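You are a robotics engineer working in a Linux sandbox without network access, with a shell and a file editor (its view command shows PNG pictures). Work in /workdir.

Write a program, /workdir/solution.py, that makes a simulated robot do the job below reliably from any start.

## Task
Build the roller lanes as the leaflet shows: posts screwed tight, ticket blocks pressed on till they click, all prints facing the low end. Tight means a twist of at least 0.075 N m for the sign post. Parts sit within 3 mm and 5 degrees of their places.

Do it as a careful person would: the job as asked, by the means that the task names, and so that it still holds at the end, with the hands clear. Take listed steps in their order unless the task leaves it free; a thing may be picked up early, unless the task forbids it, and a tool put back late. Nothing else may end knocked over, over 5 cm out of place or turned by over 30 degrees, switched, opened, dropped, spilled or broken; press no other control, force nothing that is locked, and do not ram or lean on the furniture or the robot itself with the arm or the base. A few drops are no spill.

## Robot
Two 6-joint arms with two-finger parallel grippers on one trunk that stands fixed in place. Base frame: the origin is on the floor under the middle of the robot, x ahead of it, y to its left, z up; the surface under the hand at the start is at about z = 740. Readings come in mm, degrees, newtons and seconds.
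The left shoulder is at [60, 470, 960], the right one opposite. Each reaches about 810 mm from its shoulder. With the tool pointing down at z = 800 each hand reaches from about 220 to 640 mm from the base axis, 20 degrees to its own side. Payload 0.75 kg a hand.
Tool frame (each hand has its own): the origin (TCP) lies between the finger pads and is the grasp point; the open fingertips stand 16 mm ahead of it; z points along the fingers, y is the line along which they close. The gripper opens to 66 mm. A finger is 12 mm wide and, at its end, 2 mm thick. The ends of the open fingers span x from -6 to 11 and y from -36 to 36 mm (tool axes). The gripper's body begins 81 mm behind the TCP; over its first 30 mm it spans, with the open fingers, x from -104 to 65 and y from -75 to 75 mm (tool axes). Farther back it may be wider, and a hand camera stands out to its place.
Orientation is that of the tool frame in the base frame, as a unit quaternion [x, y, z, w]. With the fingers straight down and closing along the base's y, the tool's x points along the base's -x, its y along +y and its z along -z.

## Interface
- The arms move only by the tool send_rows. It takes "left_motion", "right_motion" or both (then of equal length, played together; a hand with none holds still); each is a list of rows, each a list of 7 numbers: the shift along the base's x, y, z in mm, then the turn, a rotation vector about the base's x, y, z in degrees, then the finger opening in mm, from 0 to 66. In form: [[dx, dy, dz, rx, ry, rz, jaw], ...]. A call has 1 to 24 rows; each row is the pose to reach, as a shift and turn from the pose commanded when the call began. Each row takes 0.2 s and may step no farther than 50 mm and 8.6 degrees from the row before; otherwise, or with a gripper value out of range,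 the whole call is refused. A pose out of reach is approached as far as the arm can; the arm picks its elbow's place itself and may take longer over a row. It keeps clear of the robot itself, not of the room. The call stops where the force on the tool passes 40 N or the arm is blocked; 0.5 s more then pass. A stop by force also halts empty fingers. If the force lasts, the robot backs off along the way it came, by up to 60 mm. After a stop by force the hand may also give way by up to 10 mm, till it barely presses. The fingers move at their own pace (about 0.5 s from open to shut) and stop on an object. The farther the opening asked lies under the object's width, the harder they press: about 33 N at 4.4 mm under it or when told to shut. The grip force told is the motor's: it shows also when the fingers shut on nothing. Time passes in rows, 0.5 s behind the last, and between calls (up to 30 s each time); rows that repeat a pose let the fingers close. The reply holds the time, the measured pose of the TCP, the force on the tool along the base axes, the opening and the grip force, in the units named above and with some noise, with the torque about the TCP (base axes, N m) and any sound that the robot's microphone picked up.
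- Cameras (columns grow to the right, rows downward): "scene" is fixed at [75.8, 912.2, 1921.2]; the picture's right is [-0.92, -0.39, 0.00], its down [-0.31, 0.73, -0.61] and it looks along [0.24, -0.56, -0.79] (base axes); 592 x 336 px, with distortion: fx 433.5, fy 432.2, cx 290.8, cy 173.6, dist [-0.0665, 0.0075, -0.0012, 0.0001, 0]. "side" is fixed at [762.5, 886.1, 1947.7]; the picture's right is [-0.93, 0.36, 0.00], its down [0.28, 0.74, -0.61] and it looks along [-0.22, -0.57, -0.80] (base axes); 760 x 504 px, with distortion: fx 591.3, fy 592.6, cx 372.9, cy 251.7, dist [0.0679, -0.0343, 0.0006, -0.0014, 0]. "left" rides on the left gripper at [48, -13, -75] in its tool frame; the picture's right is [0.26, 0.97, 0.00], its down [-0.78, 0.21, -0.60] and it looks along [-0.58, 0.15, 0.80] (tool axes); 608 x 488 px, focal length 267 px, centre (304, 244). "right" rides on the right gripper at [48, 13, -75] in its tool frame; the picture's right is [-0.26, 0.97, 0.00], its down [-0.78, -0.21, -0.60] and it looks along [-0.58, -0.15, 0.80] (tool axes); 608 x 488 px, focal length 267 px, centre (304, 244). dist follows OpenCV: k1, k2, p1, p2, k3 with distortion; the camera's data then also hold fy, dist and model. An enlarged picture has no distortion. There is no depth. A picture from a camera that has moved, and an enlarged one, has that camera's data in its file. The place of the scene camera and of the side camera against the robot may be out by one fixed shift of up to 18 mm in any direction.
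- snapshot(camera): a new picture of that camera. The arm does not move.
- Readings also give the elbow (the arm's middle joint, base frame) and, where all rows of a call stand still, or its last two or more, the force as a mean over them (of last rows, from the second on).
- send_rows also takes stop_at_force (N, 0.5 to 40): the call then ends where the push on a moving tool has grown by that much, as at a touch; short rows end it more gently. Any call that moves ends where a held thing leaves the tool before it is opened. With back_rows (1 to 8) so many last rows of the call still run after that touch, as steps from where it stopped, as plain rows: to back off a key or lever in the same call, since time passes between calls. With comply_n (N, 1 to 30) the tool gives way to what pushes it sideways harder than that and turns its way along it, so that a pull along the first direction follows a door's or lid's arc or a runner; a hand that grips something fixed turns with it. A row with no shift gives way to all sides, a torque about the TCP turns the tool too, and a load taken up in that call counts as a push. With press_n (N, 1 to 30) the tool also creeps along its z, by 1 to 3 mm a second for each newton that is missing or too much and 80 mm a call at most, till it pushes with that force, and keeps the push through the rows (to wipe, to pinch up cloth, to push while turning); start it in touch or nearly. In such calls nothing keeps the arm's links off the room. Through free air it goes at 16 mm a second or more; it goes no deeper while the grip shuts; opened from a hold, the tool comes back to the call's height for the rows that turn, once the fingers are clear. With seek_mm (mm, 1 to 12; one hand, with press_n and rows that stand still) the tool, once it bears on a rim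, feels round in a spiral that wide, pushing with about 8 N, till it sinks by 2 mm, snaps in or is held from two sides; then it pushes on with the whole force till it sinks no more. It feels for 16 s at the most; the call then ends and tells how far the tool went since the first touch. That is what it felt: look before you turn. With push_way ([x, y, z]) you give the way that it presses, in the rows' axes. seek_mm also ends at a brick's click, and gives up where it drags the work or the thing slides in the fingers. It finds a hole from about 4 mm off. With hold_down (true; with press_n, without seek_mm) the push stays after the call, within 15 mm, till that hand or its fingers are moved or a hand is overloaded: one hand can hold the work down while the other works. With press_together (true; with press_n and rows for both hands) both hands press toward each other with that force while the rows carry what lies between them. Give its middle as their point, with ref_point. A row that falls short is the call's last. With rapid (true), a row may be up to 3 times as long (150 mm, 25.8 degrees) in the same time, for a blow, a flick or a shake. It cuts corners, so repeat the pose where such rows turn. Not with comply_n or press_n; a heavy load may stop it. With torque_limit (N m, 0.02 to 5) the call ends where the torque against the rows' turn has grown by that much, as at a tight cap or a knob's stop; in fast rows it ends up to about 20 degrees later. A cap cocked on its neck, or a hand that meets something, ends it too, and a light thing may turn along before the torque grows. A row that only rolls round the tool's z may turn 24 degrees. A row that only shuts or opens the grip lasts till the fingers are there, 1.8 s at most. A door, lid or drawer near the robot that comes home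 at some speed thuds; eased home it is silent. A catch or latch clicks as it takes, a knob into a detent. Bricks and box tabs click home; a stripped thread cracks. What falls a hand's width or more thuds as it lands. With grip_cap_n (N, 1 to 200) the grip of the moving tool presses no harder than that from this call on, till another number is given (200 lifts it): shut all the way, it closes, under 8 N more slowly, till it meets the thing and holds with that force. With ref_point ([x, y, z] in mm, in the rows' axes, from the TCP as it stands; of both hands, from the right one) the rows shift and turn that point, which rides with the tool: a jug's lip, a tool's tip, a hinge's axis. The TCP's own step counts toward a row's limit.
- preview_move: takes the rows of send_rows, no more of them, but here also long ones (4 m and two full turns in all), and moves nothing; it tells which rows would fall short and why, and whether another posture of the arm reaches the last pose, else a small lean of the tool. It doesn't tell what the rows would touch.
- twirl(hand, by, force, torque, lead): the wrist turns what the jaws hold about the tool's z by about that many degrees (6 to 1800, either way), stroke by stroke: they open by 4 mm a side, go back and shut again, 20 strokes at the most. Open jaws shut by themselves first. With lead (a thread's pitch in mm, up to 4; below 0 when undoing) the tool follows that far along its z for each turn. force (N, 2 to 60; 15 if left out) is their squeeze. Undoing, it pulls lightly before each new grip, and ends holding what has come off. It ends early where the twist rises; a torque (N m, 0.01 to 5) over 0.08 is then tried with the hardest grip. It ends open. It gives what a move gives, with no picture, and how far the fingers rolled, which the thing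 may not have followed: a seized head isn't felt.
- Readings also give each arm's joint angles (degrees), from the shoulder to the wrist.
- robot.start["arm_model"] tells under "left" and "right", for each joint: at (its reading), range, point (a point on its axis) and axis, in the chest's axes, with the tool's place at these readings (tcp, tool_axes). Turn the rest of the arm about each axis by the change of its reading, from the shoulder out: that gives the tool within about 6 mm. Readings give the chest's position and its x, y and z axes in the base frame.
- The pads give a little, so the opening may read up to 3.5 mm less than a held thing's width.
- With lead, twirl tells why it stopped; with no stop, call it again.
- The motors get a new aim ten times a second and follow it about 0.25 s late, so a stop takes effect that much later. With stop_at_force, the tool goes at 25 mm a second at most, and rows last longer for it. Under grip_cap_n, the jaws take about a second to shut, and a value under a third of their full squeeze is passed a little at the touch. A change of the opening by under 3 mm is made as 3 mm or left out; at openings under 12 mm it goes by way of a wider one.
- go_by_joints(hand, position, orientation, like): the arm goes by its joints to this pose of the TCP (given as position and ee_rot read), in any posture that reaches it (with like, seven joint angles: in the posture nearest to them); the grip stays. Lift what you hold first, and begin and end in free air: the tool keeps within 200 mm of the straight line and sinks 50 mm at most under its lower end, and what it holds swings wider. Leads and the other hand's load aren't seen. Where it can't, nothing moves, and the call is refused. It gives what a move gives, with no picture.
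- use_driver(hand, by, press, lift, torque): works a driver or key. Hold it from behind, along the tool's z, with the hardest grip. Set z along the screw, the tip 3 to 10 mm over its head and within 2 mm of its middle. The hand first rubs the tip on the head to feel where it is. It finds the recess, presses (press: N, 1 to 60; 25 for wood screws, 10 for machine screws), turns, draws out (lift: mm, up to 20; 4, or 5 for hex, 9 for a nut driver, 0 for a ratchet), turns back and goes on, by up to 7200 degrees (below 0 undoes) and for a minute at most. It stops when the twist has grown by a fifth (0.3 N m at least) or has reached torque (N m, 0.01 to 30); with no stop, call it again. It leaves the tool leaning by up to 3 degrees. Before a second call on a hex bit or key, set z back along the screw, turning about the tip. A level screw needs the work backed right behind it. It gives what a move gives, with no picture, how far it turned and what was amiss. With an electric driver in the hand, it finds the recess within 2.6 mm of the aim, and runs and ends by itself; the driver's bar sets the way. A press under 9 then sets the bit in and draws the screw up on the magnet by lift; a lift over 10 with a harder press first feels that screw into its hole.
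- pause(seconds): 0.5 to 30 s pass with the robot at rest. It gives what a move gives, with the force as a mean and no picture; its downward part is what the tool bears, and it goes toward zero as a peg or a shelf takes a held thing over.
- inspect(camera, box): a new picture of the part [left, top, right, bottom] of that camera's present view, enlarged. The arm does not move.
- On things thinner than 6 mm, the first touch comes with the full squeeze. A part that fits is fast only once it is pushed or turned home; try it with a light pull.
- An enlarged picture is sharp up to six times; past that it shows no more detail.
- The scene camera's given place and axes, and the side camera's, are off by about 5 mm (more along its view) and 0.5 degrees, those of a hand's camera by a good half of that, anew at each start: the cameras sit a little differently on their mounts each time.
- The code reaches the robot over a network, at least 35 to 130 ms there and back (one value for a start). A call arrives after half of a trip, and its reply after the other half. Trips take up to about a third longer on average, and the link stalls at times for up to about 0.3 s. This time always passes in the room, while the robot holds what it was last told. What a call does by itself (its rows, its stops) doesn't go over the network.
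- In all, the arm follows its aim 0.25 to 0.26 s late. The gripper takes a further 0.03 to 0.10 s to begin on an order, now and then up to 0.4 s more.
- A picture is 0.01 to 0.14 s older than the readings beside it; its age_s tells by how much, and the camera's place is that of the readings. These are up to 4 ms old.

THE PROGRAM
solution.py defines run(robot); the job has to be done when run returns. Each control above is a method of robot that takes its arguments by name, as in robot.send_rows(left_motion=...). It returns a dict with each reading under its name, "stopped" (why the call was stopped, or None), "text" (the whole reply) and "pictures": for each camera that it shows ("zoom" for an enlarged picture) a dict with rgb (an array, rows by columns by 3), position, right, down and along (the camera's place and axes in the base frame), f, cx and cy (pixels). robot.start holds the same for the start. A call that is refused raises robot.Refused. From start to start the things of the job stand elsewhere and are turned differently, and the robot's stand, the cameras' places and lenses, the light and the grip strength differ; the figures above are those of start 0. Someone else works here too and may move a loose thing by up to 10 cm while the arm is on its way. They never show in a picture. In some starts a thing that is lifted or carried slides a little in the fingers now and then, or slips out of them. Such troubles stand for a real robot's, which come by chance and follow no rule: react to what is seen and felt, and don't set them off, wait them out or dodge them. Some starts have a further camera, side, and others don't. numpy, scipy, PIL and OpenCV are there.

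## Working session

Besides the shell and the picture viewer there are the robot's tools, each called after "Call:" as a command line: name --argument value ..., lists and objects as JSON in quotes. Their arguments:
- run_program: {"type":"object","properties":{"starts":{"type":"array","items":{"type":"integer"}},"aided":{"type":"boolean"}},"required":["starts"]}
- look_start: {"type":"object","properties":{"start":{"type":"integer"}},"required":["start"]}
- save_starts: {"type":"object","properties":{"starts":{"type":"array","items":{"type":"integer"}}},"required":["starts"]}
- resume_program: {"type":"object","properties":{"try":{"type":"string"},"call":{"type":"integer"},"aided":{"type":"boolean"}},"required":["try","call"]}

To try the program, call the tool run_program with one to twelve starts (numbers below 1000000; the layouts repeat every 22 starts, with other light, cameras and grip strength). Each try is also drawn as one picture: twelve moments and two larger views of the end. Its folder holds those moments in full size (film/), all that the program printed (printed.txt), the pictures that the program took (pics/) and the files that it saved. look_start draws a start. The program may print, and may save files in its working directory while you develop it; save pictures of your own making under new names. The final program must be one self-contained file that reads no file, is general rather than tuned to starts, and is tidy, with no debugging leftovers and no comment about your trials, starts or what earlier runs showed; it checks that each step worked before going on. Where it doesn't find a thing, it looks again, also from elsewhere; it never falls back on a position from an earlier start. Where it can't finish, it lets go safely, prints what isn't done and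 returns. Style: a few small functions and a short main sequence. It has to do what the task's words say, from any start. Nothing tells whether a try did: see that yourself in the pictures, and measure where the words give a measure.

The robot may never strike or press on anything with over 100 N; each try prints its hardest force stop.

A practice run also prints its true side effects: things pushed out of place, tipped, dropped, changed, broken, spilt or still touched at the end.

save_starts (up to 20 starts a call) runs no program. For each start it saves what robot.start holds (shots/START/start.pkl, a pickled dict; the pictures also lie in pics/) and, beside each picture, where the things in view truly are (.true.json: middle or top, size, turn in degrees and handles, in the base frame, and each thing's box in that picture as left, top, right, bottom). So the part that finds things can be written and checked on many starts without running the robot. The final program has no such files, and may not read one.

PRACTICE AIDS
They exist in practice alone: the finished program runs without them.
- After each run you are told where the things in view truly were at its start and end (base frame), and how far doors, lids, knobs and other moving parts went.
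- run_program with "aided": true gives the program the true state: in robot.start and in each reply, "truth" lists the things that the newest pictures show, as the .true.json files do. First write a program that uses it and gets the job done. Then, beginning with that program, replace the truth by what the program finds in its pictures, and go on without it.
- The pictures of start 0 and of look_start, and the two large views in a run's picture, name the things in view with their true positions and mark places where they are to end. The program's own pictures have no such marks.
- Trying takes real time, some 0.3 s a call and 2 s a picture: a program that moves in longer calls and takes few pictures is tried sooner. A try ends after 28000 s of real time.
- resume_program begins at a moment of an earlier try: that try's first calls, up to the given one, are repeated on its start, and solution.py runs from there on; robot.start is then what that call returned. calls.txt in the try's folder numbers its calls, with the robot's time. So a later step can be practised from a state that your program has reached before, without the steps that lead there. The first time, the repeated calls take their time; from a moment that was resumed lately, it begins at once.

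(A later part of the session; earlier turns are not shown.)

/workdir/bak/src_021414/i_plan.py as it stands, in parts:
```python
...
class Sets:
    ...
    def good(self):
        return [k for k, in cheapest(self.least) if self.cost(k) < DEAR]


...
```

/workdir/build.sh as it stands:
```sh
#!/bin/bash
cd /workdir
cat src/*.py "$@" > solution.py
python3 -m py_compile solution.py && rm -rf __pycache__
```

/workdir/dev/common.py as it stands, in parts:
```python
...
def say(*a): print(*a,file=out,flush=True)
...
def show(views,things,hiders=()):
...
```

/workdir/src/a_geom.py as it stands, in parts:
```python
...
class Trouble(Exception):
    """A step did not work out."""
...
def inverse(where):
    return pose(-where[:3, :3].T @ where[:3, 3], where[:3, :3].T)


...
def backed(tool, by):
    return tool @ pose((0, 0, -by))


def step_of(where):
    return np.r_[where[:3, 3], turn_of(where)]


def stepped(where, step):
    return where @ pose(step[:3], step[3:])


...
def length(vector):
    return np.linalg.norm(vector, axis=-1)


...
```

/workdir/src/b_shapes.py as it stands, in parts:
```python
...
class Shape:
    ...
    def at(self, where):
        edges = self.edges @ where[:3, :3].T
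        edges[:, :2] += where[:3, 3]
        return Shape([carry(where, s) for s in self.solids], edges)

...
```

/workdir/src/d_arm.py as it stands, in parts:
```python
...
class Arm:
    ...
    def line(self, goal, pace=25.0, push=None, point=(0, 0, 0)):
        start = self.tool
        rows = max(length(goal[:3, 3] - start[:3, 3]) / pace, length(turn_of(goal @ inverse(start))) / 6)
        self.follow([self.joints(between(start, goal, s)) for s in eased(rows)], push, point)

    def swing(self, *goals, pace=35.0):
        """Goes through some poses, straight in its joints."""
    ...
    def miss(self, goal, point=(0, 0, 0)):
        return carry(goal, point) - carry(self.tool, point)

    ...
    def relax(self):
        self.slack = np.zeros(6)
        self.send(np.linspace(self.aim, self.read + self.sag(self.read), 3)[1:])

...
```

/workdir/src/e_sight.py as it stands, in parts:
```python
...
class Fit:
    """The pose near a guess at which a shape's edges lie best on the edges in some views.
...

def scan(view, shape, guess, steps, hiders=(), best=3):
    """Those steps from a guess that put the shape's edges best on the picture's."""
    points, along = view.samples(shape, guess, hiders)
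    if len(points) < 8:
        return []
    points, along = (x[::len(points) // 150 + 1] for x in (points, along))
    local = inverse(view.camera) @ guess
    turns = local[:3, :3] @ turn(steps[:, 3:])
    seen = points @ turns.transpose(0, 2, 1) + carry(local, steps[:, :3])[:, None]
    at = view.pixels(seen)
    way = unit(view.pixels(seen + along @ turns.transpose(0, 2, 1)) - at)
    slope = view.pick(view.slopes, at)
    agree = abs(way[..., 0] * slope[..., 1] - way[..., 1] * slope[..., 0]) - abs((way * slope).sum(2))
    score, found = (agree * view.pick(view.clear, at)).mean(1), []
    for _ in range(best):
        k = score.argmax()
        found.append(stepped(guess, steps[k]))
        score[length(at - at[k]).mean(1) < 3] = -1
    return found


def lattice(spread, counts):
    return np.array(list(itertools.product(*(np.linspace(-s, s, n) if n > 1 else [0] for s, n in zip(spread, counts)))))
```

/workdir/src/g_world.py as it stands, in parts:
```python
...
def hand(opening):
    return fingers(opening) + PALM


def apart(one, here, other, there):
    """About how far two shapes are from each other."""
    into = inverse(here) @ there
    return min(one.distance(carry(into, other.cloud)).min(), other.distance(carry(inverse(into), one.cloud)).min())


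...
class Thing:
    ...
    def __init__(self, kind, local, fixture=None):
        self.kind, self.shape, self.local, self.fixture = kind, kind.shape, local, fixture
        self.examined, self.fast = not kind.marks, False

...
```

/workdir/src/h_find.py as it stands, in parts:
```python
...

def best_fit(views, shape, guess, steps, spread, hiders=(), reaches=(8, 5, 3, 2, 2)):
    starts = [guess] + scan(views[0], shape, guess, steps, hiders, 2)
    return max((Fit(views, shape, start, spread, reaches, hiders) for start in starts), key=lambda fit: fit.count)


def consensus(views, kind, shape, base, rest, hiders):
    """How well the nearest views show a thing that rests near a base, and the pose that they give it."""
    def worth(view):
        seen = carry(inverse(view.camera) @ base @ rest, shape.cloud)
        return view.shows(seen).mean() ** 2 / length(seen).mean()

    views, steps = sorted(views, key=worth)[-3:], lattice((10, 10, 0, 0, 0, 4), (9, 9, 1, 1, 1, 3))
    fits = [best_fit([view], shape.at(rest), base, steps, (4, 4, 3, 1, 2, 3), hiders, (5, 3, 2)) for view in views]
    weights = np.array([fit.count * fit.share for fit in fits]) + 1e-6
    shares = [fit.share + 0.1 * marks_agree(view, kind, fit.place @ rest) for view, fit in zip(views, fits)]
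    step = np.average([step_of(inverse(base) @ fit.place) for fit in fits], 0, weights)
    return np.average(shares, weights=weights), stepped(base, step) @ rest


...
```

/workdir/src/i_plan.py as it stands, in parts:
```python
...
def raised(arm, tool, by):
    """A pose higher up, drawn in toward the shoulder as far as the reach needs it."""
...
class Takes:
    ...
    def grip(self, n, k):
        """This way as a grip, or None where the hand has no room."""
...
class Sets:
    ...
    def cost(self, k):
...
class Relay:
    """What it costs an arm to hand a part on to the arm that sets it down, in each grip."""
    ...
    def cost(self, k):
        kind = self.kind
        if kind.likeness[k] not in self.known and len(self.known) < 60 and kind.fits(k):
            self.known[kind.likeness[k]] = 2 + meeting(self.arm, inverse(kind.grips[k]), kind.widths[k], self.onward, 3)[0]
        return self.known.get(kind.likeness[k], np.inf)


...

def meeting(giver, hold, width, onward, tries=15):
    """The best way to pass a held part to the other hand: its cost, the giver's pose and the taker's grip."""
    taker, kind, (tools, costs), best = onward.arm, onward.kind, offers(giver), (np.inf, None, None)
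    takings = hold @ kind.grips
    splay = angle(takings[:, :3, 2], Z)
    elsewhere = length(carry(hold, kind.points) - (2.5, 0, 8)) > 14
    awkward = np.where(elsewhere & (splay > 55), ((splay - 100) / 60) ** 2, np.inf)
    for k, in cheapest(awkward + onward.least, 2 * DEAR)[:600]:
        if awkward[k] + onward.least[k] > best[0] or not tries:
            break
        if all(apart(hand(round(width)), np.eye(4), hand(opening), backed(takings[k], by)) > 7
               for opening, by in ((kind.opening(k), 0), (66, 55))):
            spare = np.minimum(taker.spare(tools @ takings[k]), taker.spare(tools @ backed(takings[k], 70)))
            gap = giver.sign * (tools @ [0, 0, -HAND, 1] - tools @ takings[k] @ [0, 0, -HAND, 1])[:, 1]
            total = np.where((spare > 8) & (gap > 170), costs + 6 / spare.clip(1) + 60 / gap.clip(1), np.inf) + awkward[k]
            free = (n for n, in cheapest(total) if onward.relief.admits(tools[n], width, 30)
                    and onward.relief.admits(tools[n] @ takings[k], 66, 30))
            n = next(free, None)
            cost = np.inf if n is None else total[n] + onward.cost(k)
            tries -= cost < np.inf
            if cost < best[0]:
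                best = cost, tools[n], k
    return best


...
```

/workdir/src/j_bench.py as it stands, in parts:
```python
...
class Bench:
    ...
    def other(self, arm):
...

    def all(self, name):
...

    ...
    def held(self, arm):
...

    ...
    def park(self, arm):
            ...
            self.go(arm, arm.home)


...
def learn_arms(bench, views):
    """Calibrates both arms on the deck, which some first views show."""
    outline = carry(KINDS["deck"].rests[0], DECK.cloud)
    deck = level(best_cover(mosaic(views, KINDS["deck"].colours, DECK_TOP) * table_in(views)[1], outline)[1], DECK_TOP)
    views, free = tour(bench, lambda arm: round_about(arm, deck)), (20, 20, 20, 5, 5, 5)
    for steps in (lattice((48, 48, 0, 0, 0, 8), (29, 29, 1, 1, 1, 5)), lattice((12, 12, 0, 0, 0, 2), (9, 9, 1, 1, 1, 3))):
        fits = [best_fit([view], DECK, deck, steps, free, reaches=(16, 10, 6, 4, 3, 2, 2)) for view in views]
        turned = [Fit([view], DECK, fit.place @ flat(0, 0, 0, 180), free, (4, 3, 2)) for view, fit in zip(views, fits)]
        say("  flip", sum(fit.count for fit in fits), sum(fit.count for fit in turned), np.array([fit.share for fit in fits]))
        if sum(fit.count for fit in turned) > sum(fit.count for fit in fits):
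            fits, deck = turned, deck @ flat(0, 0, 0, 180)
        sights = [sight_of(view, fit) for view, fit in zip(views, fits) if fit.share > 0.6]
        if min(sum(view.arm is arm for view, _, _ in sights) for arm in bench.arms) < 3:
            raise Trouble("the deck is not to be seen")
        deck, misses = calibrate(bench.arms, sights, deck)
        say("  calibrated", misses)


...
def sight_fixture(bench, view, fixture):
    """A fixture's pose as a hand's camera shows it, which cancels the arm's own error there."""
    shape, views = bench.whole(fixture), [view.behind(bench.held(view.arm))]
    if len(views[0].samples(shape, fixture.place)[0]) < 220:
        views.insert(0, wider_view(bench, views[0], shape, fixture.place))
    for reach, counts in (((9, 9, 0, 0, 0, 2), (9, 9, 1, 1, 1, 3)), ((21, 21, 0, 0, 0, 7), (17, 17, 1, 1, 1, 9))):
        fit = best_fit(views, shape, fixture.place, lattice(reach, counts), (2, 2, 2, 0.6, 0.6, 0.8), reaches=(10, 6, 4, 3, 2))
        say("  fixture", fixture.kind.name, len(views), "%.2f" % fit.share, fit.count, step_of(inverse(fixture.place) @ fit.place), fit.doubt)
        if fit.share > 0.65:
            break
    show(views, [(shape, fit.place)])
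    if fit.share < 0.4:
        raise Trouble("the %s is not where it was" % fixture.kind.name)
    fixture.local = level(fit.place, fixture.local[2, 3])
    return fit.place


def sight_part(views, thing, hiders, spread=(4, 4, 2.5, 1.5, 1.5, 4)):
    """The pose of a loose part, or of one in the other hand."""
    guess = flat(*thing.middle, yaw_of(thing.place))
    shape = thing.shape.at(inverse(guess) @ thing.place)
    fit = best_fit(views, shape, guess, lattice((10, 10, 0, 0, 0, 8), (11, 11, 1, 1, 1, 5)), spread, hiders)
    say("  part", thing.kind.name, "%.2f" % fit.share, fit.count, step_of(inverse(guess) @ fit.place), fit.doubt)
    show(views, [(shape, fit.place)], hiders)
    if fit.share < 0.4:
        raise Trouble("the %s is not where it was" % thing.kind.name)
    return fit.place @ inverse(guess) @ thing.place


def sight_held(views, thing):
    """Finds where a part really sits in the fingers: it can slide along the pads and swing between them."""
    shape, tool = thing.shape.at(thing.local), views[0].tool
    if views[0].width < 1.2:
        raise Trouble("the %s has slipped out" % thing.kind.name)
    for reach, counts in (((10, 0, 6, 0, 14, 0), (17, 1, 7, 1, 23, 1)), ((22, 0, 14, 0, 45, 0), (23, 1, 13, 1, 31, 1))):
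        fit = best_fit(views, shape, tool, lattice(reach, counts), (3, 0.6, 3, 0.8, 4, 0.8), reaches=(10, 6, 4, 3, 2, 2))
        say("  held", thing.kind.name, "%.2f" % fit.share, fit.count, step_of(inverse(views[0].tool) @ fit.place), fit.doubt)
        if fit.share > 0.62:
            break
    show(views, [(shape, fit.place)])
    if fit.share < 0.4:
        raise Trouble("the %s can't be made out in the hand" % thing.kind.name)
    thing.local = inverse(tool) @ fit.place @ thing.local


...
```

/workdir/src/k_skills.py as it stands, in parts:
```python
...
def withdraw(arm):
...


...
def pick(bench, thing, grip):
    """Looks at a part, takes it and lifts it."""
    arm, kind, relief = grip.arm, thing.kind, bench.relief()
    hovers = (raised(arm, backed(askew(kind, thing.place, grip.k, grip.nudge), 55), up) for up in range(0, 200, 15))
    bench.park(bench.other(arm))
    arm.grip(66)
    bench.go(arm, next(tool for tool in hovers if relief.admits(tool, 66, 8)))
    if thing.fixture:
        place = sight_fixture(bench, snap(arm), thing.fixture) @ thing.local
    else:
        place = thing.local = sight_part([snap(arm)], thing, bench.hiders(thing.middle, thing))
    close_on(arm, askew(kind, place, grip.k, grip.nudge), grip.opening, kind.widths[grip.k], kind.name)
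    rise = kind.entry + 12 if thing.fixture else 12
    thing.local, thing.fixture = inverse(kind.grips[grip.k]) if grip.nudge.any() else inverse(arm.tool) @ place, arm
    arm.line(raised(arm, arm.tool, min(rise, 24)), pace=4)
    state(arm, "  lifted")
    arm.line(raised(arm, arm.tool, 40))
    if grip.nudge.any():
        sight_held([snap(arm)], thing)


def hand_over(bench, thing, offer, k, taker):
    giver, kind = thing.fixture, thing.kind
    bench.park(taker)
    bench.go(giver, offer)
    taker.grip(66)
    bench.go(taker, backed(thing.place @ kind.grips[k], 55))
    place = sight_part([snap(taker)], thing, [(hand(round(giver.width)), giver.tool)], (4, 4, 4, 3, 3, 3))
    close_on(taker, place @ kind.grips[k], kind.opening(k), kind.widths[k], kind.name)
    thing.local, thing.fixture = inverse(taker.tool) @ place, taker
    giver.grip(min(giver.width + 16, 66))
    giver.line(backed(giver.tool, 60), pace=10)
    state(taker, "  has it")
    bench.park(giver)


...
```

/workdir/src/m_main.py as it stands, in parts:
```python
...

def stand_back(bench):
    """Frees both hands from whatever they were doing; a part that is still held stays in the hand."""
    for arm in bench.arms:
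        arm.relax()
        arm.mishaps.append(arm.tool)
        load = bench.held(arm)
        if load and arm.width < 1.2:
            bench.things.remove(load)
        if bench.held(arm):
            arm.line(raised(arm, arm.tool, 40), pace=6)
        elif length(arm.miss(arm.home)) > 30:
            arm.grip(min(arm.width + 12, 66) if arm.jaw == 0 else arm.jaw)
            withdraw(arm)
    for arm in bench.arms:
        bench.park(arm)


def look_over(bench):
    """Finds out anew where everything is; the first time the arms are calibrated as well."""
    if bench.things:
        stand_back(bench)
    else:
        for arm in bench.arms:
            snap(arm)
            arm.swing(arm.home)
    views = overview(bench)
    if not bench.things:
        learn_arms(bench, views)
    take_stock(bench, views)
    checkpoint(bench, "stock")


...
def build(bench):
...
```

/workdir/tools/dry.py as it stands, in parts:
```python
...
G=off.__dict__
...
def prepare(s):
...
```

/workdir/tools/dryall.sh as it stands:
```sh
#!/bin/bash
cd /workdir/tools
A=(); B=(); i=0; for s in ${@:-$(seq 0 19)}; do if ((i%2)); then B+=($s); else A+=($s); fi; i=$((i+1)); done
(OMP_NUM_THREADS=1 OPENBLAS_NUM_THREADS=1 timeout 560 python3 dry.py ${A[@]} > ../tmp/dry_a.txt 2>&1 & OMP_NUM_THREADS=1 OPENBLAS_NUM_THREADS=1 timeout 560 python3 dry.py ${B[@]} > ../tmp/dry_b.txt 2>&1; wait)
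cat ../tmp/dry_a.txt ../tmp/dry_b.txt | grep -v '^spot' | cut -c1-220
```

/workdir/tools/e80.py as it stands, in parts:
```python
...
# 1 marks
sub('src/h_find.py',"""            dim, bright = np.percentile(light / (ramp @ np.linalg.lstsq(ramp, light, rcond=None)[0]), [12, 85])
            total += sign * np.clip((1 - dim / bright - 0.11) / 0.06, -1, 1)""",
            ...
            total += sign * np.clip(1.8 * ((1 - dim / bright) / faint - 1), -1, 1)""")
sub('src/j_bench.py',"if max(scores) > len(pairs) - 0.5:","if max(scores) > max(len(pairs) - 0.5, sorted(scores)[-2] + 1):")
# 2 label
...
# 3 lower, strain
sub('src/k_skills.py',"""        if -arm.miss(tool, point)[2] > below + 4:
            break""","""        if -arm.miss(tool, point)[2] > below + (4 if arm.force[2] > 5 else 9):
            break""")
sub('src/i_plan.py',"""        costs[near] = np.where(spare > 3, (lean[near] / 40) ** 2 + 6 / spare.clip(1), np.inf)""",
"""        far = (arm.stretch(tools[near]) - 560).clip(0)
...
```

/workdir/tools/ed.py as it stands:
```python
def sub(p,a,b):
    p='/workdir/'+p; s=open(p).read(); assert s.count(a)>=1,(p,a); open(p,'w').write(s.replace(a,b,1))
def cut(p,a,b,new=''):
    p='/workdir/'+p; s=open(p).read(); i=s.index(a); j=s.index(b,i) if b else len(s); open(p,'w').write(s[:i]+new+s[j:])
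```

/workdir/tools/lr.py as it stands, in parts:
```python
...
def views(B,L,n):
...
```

```bash
cd /workdir/tools && cat > e81.py <<'EOF'
from ed import *
cut('src/h_find.py',"def best_fit(","def consensus(",'''def best_fit(views, shape, guess, lattices, spread, hiders=(), reaches=(10, 6, 4, 3, 2, 2)):
    """The best fit from a guess and from scans round it, which grow wider while no fit is good."""
    fits = [Fit(views, shape, guess, spread, reaches, hiders)]
    for steps in lattices:
        fits += [Fit(views, shape, start, spread, reaches, hiders) for start in scan(views[0], shape, guess, steps, hiders)]
        best = max(fits, key=lambda fit: fit.count * fit.share)
        if best.share > 0.68:
            break
    return best


''')
sub('src/e_sight.py',"hiders=(), best=3):","hiders=(), best=2):")
sub('src/h_find.py',"base, steps, (4, 4, 3, 1, 2, 3)","base, [steps], (4, 4, 3, 1, 2, 3)")
sub('src/j_bench.py',"DECK, deck, steps, free,","DECK, deck, [steps], free,")
cut('src/j_bench.py',"    for reach, counts in (((9, 9, 0","    show(views, [(shape, fit.place)])",'''    lattices = lattice((9, 9, 0, 0, 0, 2), (9, 9, 1, 1, 1, 3)), lattice((21, 21, 0, 0, 0, 7), (17, 17, 1, 1, 1, 9))
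    fit = best_fit(views, shape, fixture.place, lattices, (2, 2, 2, 0.6, 0.6, 0.8))
    say("  fixture", fixture.kind.name, len(views), "%.2f" % fit.share, fit.count, step_of(inverse(fixture.place) @ fit.place), fit.doubt)
''')
sub('src/j_bench.py',"guess, lattice((10, 10, 0, 0, 0, 8), (11, 11, 1, 1, 1, 5)), spread, hiders)","guess, [lattice((10, 10, 0, 0, 0, 8), (11, 11, 1, 1, 1, 5))], spread, hiders, (8, 5, 3, 2, 2))")
cut('src/j_bench.py',"def sight_held(","    show(views, [(shape, fit.place)])\n    if fit.share < 0.4:\n        raise Trouble(\"the %s can't be made",'''def sight_held(views, thing):
    """Finds where a part really sits in the fingers: they centre it, but it can slide along the pads and swing."""
    if views[0].width < 1.2:
        raise Trouble("the %s has slipped out" % thing.kind.name)
    thing.local = stepped(np.eye(4), step_of(thing.local @ thing.grip) * [1, 0, 1, 0, 1, 0]) @ inverse(thing.grip)
    shape, tool = thing.shape.at(thing.local), views[0].tool
    lattices = lattice((10, 0, 8, 0, 14, 0), (17, 1, 9, 1, 23, 1)), lattice((22, 0, 14, 0, 45, 0), (23, 1, 13, 1, 31, 1))
    fit = best_fit(views, shape, tool, lattices, (3, 0.6, 3, 0.8, 4, 0.8))
    say("  held", thing.kind.name, "%.2f" % fit.share, fit.count, step_of(inverse(views[0].tool) @ fit.place), fit.doubt)
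''')
sub('src/g_world.py',"self.examined, self.fast = not kind.marks, False","self.examined, self.fast, self.grip = not kind.marks, False, None")
sub('src/k_skills.py',"""    thing.local, thing.fixture = inverse(kind.grips[grip.k]) if grip.nudge.any() else inverse(arm.tool) @ place, arm
""","""    thing.fixture, thing.grip = arm, kind.grips[grip.k]
    thing.local = inverse(thing.grip) if grip.nudge.any() else inverse(arm.tool) @ place
""")
sub('src/k_skills.py',"thing.local, thing.fixture = inverse(taker.tool) @ place, taker","thing.local, thing.fixture, thing.grip = inverse(taker.tool) @ place, taker, kind.grips[k]")
cut('src/m_main.py',"def stand_back(","def look_over(",'''def stand_back(bench):
    """Frees both hands from whatever they were doing; a part that is still held stays in the hand."""
    for arm in sorted(bench.arms, key=lambda arm: bool(bench.held(arm))):
        with suppress(Trouble):
            arm.mishaps.append(arm.tool)
            arm.relax()
            if bench.held(arm) and arm.width < 1.2:
                bench.things.remove(bench.held(arm))
            if bench.held(arm):
                arm.line(raised(arm, arm.tool, 40), pace=6)
            elif length(arm.miss(arm.home)) > 30:
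                arm.grip(min(arm.width + 12, 66) if arm.jaw == 0 else arm.jaw)
                withdraw(arm)
    for arm in bench.arms:
        bench.park(arm)


''')
EOF
python3 e81.py && cd .. && ./build.sh dev/common.py && tools/dryall.sh
```

```text
0 OK 608 3667 95 5  r0.4 r0.4 h9.5n p5.5 p4.7 r6.0 r2.9 r0.9 r1.3 r0.9 r0.6 r2.1 r0.7 r0.5 r0.6 r1.9 y3.7 o4.1 s1.5 s0.6 h5.4 16s
2 OK 545 3057 94 2  p0.9 p2.2 r0.4 r0.5 r2.2 r2.2 r1.1 r1.6 r0.7 r1.3 r0.6 r1.0 r3.2n y3.6 o4.9 s0.3 s0.5 h2.5 13s
4 OK 514 3111 84 6  p2.5 p5.6 r0.5 r3.2 r4.9 r1.2 r1.1 r1.0 r0.6 r0.5 r0.6 r1.6 r1.6 y4.7 o3.6 s0.5 s1.3 h11.1 12s
6 OK 501 2974 86 4  h7.3n p1.8 p4.0 r0.4 r0.8 r4.7 r4.5 r1.2 r2.3 r0.8 r2.0 r0.7 r1.9 r2.3 y3.6 o3.8 s0.4 s0.6 h6.1 12s
8 OK 534 3073 87 5  p0.9 p1.7 r0.3 r0.4 r1.5 r4.7 r1.2 r2.5 r1.1 r1.6 r0.8 r1.7 r0.7 y3.6 o4.0 s0.3 s0.5 h8.6 15s
10 OK 634 3581 101 5  r1.4 r0.5 y3.6n p3.6 p5.6 r0.7 r4.4 r4.8 r1.2 r1.0 r0.9 r0.6 r0.8 r0.5 r0.5 r0.4 y5.0 o3.7 s0.6 s2.0 h6.7n 16s
12 OK 669 3793 105 4  y1.9n r0.4 o3.7n r5.4n h6.7n p5.0 p5.6 r0.7 r3.5 r5.6 r1.5 r1.2 r1.2 r0.6 r0.8 r0.6 r0.8 r1.4 y0.5 o3.7 s0.6 s2.0 h6.7n 19s
14 OK 486 2918 84 3  h4.1n p4.1 p1.6 r4.7 r1.4 r0.5 r1.3 r4.1n r0.8 r2.3 r0.9 r1.5 r1.7 r1.8 y4.0 o4.1 s0.9 s0.5 h4.0 11s
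16 OK 532 3083 90 3  r0.4 p1.7 p0.7 r1.8 r0.4 r0.4 r1.2 r4.6 r0.9 r2.4 r0.6 r2.2 r3.5n r4.8n y5.4 o5.6 s0.5 s0.4 h3.2n 18s
18 TROUBLE the yellow block can't be set down in this grip [('build', 57), ('install', 233), ('ready', 210)] 415 2372 69 1  r0.4 p0.3 p0.5 r0.4 r0.7 r5.9 r1.3 r0.6 r0.9 r0.6 r0.8 r0.7 r2.1 r2.4 y8.2 12s
18 OK 593 3513 94 5  r0.4 p0.3 p0.5 r0.4 r0.7 r5.9 r1.3 r0.6 r0.9 r0.6 r0.8 r0.7 r2.1 r2.4 y8.2 y7.9 o8.9 s1.4 s7.0 h2.6 16s
1 OK 547 3340 85 5  y3.0 p0.3 p0.3 r0.4 r0.3 r0.4 r0.9 r3.9 r3.5n r2.7 r4.6 r2.0 r4.4 r2.1 y5.8 o6.0n s0.5 s0.7 h1.8 19s
3 OK 592 3538 92 6  r1.2 p1.7 p5.6 r0.4 r1.7 r4.7 r1.3 r1.0 r0.8 r0.4 r0.7 r0.4 r0.5 r1.9 y4.6 o3.8 s0.5 s1.0 h8.9 17s
5 TROUBLE the yellow block lay badly [('build', 57), ('install', 230)] 433 2584 68 2  r0.4 p0.5 p0.3 r5.3 r1.1 r0.6 r0.8 r0.7 r0.5 r0.9 r0.4 r0.9 r1.6 r2.2 y4.3 12s
5 OK 580 3467 92 4  r0.4 p0.5 p0.3 r5.3 r1.1 r0.6 r0.8 r0.7 r0.5 r0.9 r0.4 r0.9 r1.6 r2.2 y4.3 y5.2n o7.7 s5.7 s1.4 h0.5 16s
7 OK 508 2975 85 3  r5.4n p0.9 p1.8 r0.4 r0.5 r1.9 r1.0 r1.3 r2.6 r0.8 r2.5 r1.1 r1.9 r0.6 y5.8 o4.0 s0.5 s0.6 h2.1 10s
9 OK 593 3559 91 4  r0.5 y4.7n h8.9n p1.9 p5.6 r0.4 r1.7 r4.9 r1.2 r1.1 r0.7 r0.4 r0.6 r0.4 r1.7 r1.5 y3.9 o3.7 s0.4 s1.0 h5.0 13s
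11 OK 673 4283 102 8  r0.4 p5.5 p5.5 r5.4 r3.1 r1.1 r1.3 r0.7 r0.6 r1.1 r1.1 r0.6 r0.4 r2.1 y3.8 o5.1 s2.6 s0.8 h5.5 16s
13 OK 474 2730 80 3  p1.6 p0.5 r2.4 r0.5 r0.4 r1.3 r4.8 r0.9 r3.5 r0.7 r1.7 r1.7 r3.6 y3.7 o3.6 s0.5 s0.5 h3.0 14s
15 OK 547 3191 89 5  p0.9 p1.7 r0.4 r0.5 r1.2 r2.0 r1.9 r4.7 r1.7 r4.7 r1.0 r4.7 r2.7n y4.7n o4.8 s0.4 s0.5 h2.2 19s
17 OK 579 3554 93 7  o5.2 h4.5n p5.6 p4.2 r5.2 r5.4 r1.1 r1.0 r1.2 r0.5 r0.6 r0.6 r0.5 r1.4 r3.8 y5.6 o3.7 s3.3 s0.9 h5.6 16s
19 TROUBLE the orange block can't be set down in this grip [('build', 57), ('install', 233), ('ready', 210)] 503 3041 73 5  o5.0 r4.3 y9.1 p0.7 p1.6 r0.3 r0.4 r0.6 r2.5 r4.7 r4.7 r4.1 r4.7 r3.9 r4.5 r3.0 y4.4 o3.6 23s
19 OK 618 3724 90 6  o5.0 r4.3 y9.1 p0.7 p1.6 r0.3 r0.4 r0.6 r2.5 r4.7 r4.7 r4.1 r4.7 r3.9 r4.5 r3.0 y4.4 o3.6 o3.5 s0.4 s0.4 h2.8 24s
```

```bash
cd /workdir/tools && python3 dry.py 19 -v | grep -v "stage\|over \[\|fixture\|at grip\|seat" | grep -B12 -A8 TROUBLE | cut -c1-200; python3 dry.py 12 -v | grep "pulled\|spot"
```

```text
insert left 1.4
  held roller 0.90 300 [0. 0. 0. 0. 0. 0.] [0. 0. 0. 0. 0. 0.]
== roller {'calls': 440, 'rows': 2643, 'pics': 66, 'over': 4, 'plans': ' o5.0 r4.3 y9.1 p0.7 p1.6 r0.3 r0.4 r0.6 r2.5 r4.7 r4.7 r4.1 r4.7 r3.9 r4.5 r3.0'}
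plan yellow block [ 359.69 -730.45  749.16] 4.4 right [0 0] [  22.37   10.4    16.    -10.68 -122.05  122.05]
  part yellow block 0.90 300 [0. 0. 0. 0. 0. 0.] [0. 0. 0. 0. 0. 0.]
hand over inf 1.845731543744195 [ 270.    -15.    985.   -148.02   26.1    30.46] [-12.85   0.    31.44 179.32  -0.    15.69]
  part yellow block 0.90 300 [0. 0. 0. 0. 0. 0.] [0. 0. 0. 0. 0. 0.]
insert left 0.9
  held yellow block 0.90 300 [0. 0. 0. 0. 0. 0.] [0. 0. 0. 0. 0. 0.]
== yellow block {'calls': 476, 'rows': 2882, 'pics': 72, 'over': 5, 'plans': ' o5.0 r4.3 y9.1 p0.7 p1.6 r0.3 r0.4 r0.6 r2.5 r4.7 r4.7 r4.1 r4.7 r3.9 r4.5 r3.0 y4.4'}
plan orange block [420.22 370.62 749.1 ] 3.6 left [0 0] [ -15.5    11.     16.     -0.    127.28 -127.28]
  part orange block 0.90 300 [0. 0. 0. 0. 0. 0.] [0. 0. 0. 0. 0. 0.]
19 TROUBLE the orange block can't be set down in this grip [('build', 57), ('install', 233), ('ready', 210)] 503 3041 73 5  o5.0 r4.3 y9.1 p0.7 p1.6 r0.3 r0.4 r0.6 r2.5 r4.7 r4.7 r4.1 r4.7 r3.9 r4.5 r
plan orange block [460.17 370.55 749.  ] 3.5 left [0 0] [15.5 11.  16.  90.  -0.  -0. ]
  part orange block 0.90 300 [0. 0. 0. 0. 0. 0.] [0. 0. 0. 0. 0. 0.]
hand over inf 1.1021854329000118 [350.    15.   985.   143.12  25.24  -7.96] [-15.5   0.   32.    0.  180.    0. ]
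  part orange block 0.90 300 [0. 0. 0. 0. 0. 0.] [0. 0. 0. 0. 0. 0.]
insert right 0.2
  held orange block 0.90 300 [0. 0. 0. 0. 0. 0.] [0. 0. 0. 0. 0. 0.]
== orange block {'calls': 542, 'rows': 3282, 'pics': 78, 'over': 6, 'plans': ' o5.0 r4.3 y9.1 p0.7 p1.6 r0.3 r0.4 r0.6 r2.5 r4.7 r4.7 r4.1 r4.7 r3.9 r4.5 r3.0 y4.4 o3.6 o3.5'}
plan stop [ 456.35 -483.52  774.  ] 0.4 right [0 0] [  2.5   0.   49.    0.  180.    0. ]
spot inf 2.678020330181049 [577.49  43.71 761.     0.     0.   -80.92] [477.49  79.71 761.     0.     0.   -80.92]
  pulled [ -48. -127.    0.] [-32.  12.   0.] [544.84  52.75 761.     0.     0.   -82.2 ] 72.61196048484922
  pulled [ -48. -127.    0.] [-36.  12.   0.] [508.37  62.74 761.     0.     0.   -83.08] 35.57558465055008
  pulled [ -48. -127.    0.] [-32.   8.   0.] [476.35  70.66 761.     0.     0.   -83.11] 10.344075972418239
```

```bash
cd /workdir/tools && cat > e82.py <<'EOF'
from ed import *
sub('src/i_plan.py',"def meeting(giver, hold, width, onward, tries=15):","def meeting(giver, hold, width, onward, tries=15, clear=5):")
sub('src/i_plan.py',"""        if all(apart(hand(round(width)), np.eye(4), hand(opening), backed(takings[k], by)) > 7
               for opening, by in ((kind.opening(k), 0), (66, 55))):
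""","""        room = apart(hand(round(width)), np.eye(4), hand(kind.opening(k)), takings[k])
        if room > clear and apart(hand(round(width)), np.eye(4), hand(66), backed(takings[k], 55)) > clear + 2:
""")
sub('src/i_plan.py',"cost = np.inf if n is None else total[n] + onward.cost(k)","cost = np.inf if n is None else total[n] + onward.cost(k) + max(7 - room, 0)")
sub('src/i_plan.py',"kind.widths[k], self.onward, 3)[0]","kind.widths[k], self.onward, 3, 7)[0]")
EOF
python3 e82.py && cd .. && ./build.sh dev/common.py && tools/dryall.sh 18 19 5 1
```

```text
18 TROUBLE the yellow block can't be set down in this grip [('build', 57), ('install', 233), ('ready', 210)] 415 2372 69 1  r0.4 p0.3 p0.5 r0.4 r0.7 r5.9 r1.3 r0.6 r0.9 r0.6 r0.8 r0.7 r2.1 r2.4 y8.2 13s
18 OK 593 3513 94 5  r0.4 p0.3 p0.5 r0.4 r0.7 r5.9 r1.3 r0.6 r0.9 r0.6 r0.8 r0.7 r2.1 r2.4 y8.2 y7.9 o8.9 s1.4 s7.0 h2.6 17s
5 TROUBLE the yellow block lay badly [('build', 57), ('install', 230)] 433 2584 68 2  r0.4 p0.5 p0.3 r5.3 r1.1 r0.6 r0.8 r0.7 r0.5 r0.9 r0.4 r0.9 r1.6 r2.2 y4.3 11s
5 OK 580 3467 92 4  r0.4 p0.5 p0.3 r5.3 r1.1 r0.6 r0.8 r0.7 r0.5 r0.9 r0.4 r0.9 r1.6 r2.2 y4.3 y5.2n o7.7 s5.7 s1.4 h0.5 15s
19 OK 591 3569 89 6  o5.0 r4.3 y9.1 p0.7 p1.6 r0.3 r0.4 r0.6 r2.5 r4.7 r4.7 r4.1 r4.7 r3.9 r4.5 r3.0 y4.4 o3.6 s0.4 s0.4 h2.8 23s
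1 OK 549 3370 85 5  y3.0 p0.3 p0.3 r0.4 r0.3 r0.4 r0.9 r3.9 r3.5n r2.7 r4.6 r2.0 r4.4 r2.1 y5.8 o6.0n s0.5 s0.7 h1.8 18s
```

```bash
cd /workdir/tools && sed -i 's/len(self.known) < 60/len(self.known) < 200/' ../src/i_plan.py && cd .. && ./build.sh dev/common.py && tools/dryall.sh 18 5 4 3
```

```text
18 TROUBLE the yellow block can't be set down in this grip [('build', 57), ('install', 233), ('ready', 210)] 415 2372 69 1  r0.4 p0.3 p0.5 r0.4 r0.7 r5.9 r1.3 r0.6 r0.9 r0.6 r0.8 r0.7 r2.1 r2.4 y8.2 13s
18 OK 593 3513 94 5  r0.4 p0.3 p0.5 r0.4 r0.7 r5.9 r1.3 r0.6 r0.9 r0.6 r0.8 r0.7 r2.1 r2.4 y8.2 y7.9 o8.9 s1.4 s7.0 h2.6 17s
4 OK 514 3111 84 6  p2.5 p5.6 r0.5 r3.2 r4.9 r1.2 r1.1 r1.0 r0.6 r0.5 r0.6 r1.6 r1.6 y4.7 o3.6 s0.5 s1.3 h11.1 12s
5 TROUBLE the yellow block lay badly [('build', 57), ('install', 230)] 433 2584 68 2  r0.4 p0.5 p0.3 r5.3 r1.1 r0.6 r0.8 r0.7 r0.5 r0.9 r0.4 r0.9 r1.6 r2.2 y4.3 13s
5 OK 580 3467 92 4  r0.4 p0.5 p0.3 r5.3 r1.1 r0.6 r0.8 r0.7 r0.5 r0.9 r0.4 r0.9 r1.6 r2.2 y4.3 y5.2n o7.7 s5.7 s1.4 h0.5 17s
3 OK 579 3434 91 5  r1.2 p1.7 p5.6 r0.4 r1.7 r4.7 r1.3 r1.0 r0.8 r0.4 r0.7 r0.4 r0.5 r1.9 y4.6 o3.8 s0.5 s1.0 h8.9 16s
```

```bash
cd /workdir/tools && cat > t53.py <<'EOF'
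from dry import *
import dry
B=prepare(18)
_ready=G['ready']
def ready(bench,thing,sets):
    if thing.kind.name=='yellow block':
        arm=thing.fixture; own,other=sets[::arm.sign]
        print('hold',step_of(thing.local@thing.grip),step_of(thing.grip),arm.side,arm.width,[s.least.min() for s in sets])
        for hold in (thing.local,inverse(thing.grip)):
          for w in (arm.width,arm.width+1):
            for clear in (5,7):
                R=Relay(other.arm,own); m=meeting(arm,hold,w,R,15,clear); print(w,clear,meeting(arm,hold,w,other,15,clear)[0],m[0],len(R.known))
        raise SystemExit
    return _ready(bench,thing,sets)
G['ready']=ready
build(B)
EOF
python3 t53.py; python3 top.py 18 5 4
```

```text
spot inf 3.0165314350205894 [510.33  10.86 761.     0.     0.   101.82] [410.33  -1.14 761.     0.     0.    90.  ]
hold [-0.48 -1.27 -1.1   0.23 -0.01 -0.08] [  0.    14.19  14.59  54.34  54.34 -77.6 ] left 59 [np.float64(3.2518255311327207), np.float64(2.637602077437902)]
59 5 inf inf 200
59 7 inf inf 0
60 5 inf inf 0
60 7 inf inf 0
59 5 3.460447168441482 inf 0
59 7 3.460447168441482 inf 0
60 5 3.460447168441482 inf 0
60 7 3.460447168441482 inf 0
```

View /workdir/tmp/m.jpg

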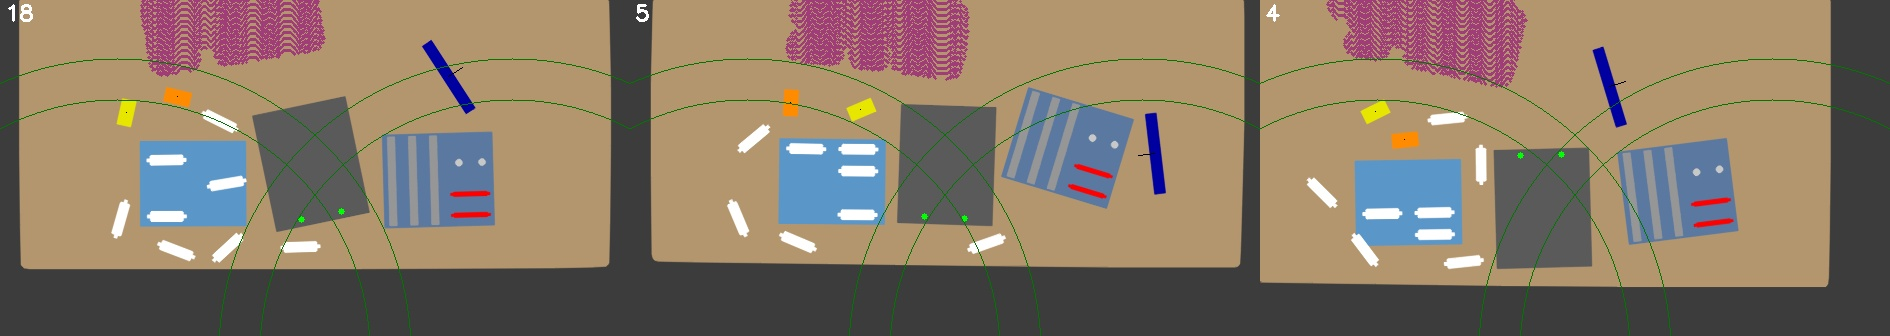

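```bash
cd /workdir/tools && sed -i 's/len(self.known) < 200/len(self.known) < 100/; s/(2.5, 0, 8)) > 14/(2.5, 0, 8)) > 2 * clear/' ../src/i_plan.py && cd .. && ./build.sh dev/common.py && tools/dryall.sh 18 19
```

```text
18 OK 568 3355 93 5  r0.4 p0.3 p0.5 r0.4 r0.7 r5.9 r1.3 r0.6 r0.9 r0.6 r0.8 r0.7 r2.1 r2.4 y8.2 o8.9 s1.4 s7.0 h2.6 14s
19 OK 591 3569 89 6  o5.0 r4.3 y9.1 p0.7 p1.6 r0.3 r0.4 r0.6 r2.5 r4.7 r4.7 r4.1 r4.7 r3.9 r4.5 r3.0 y4.4 o3.6 s0.4 s0.4 h2.8 22s
```

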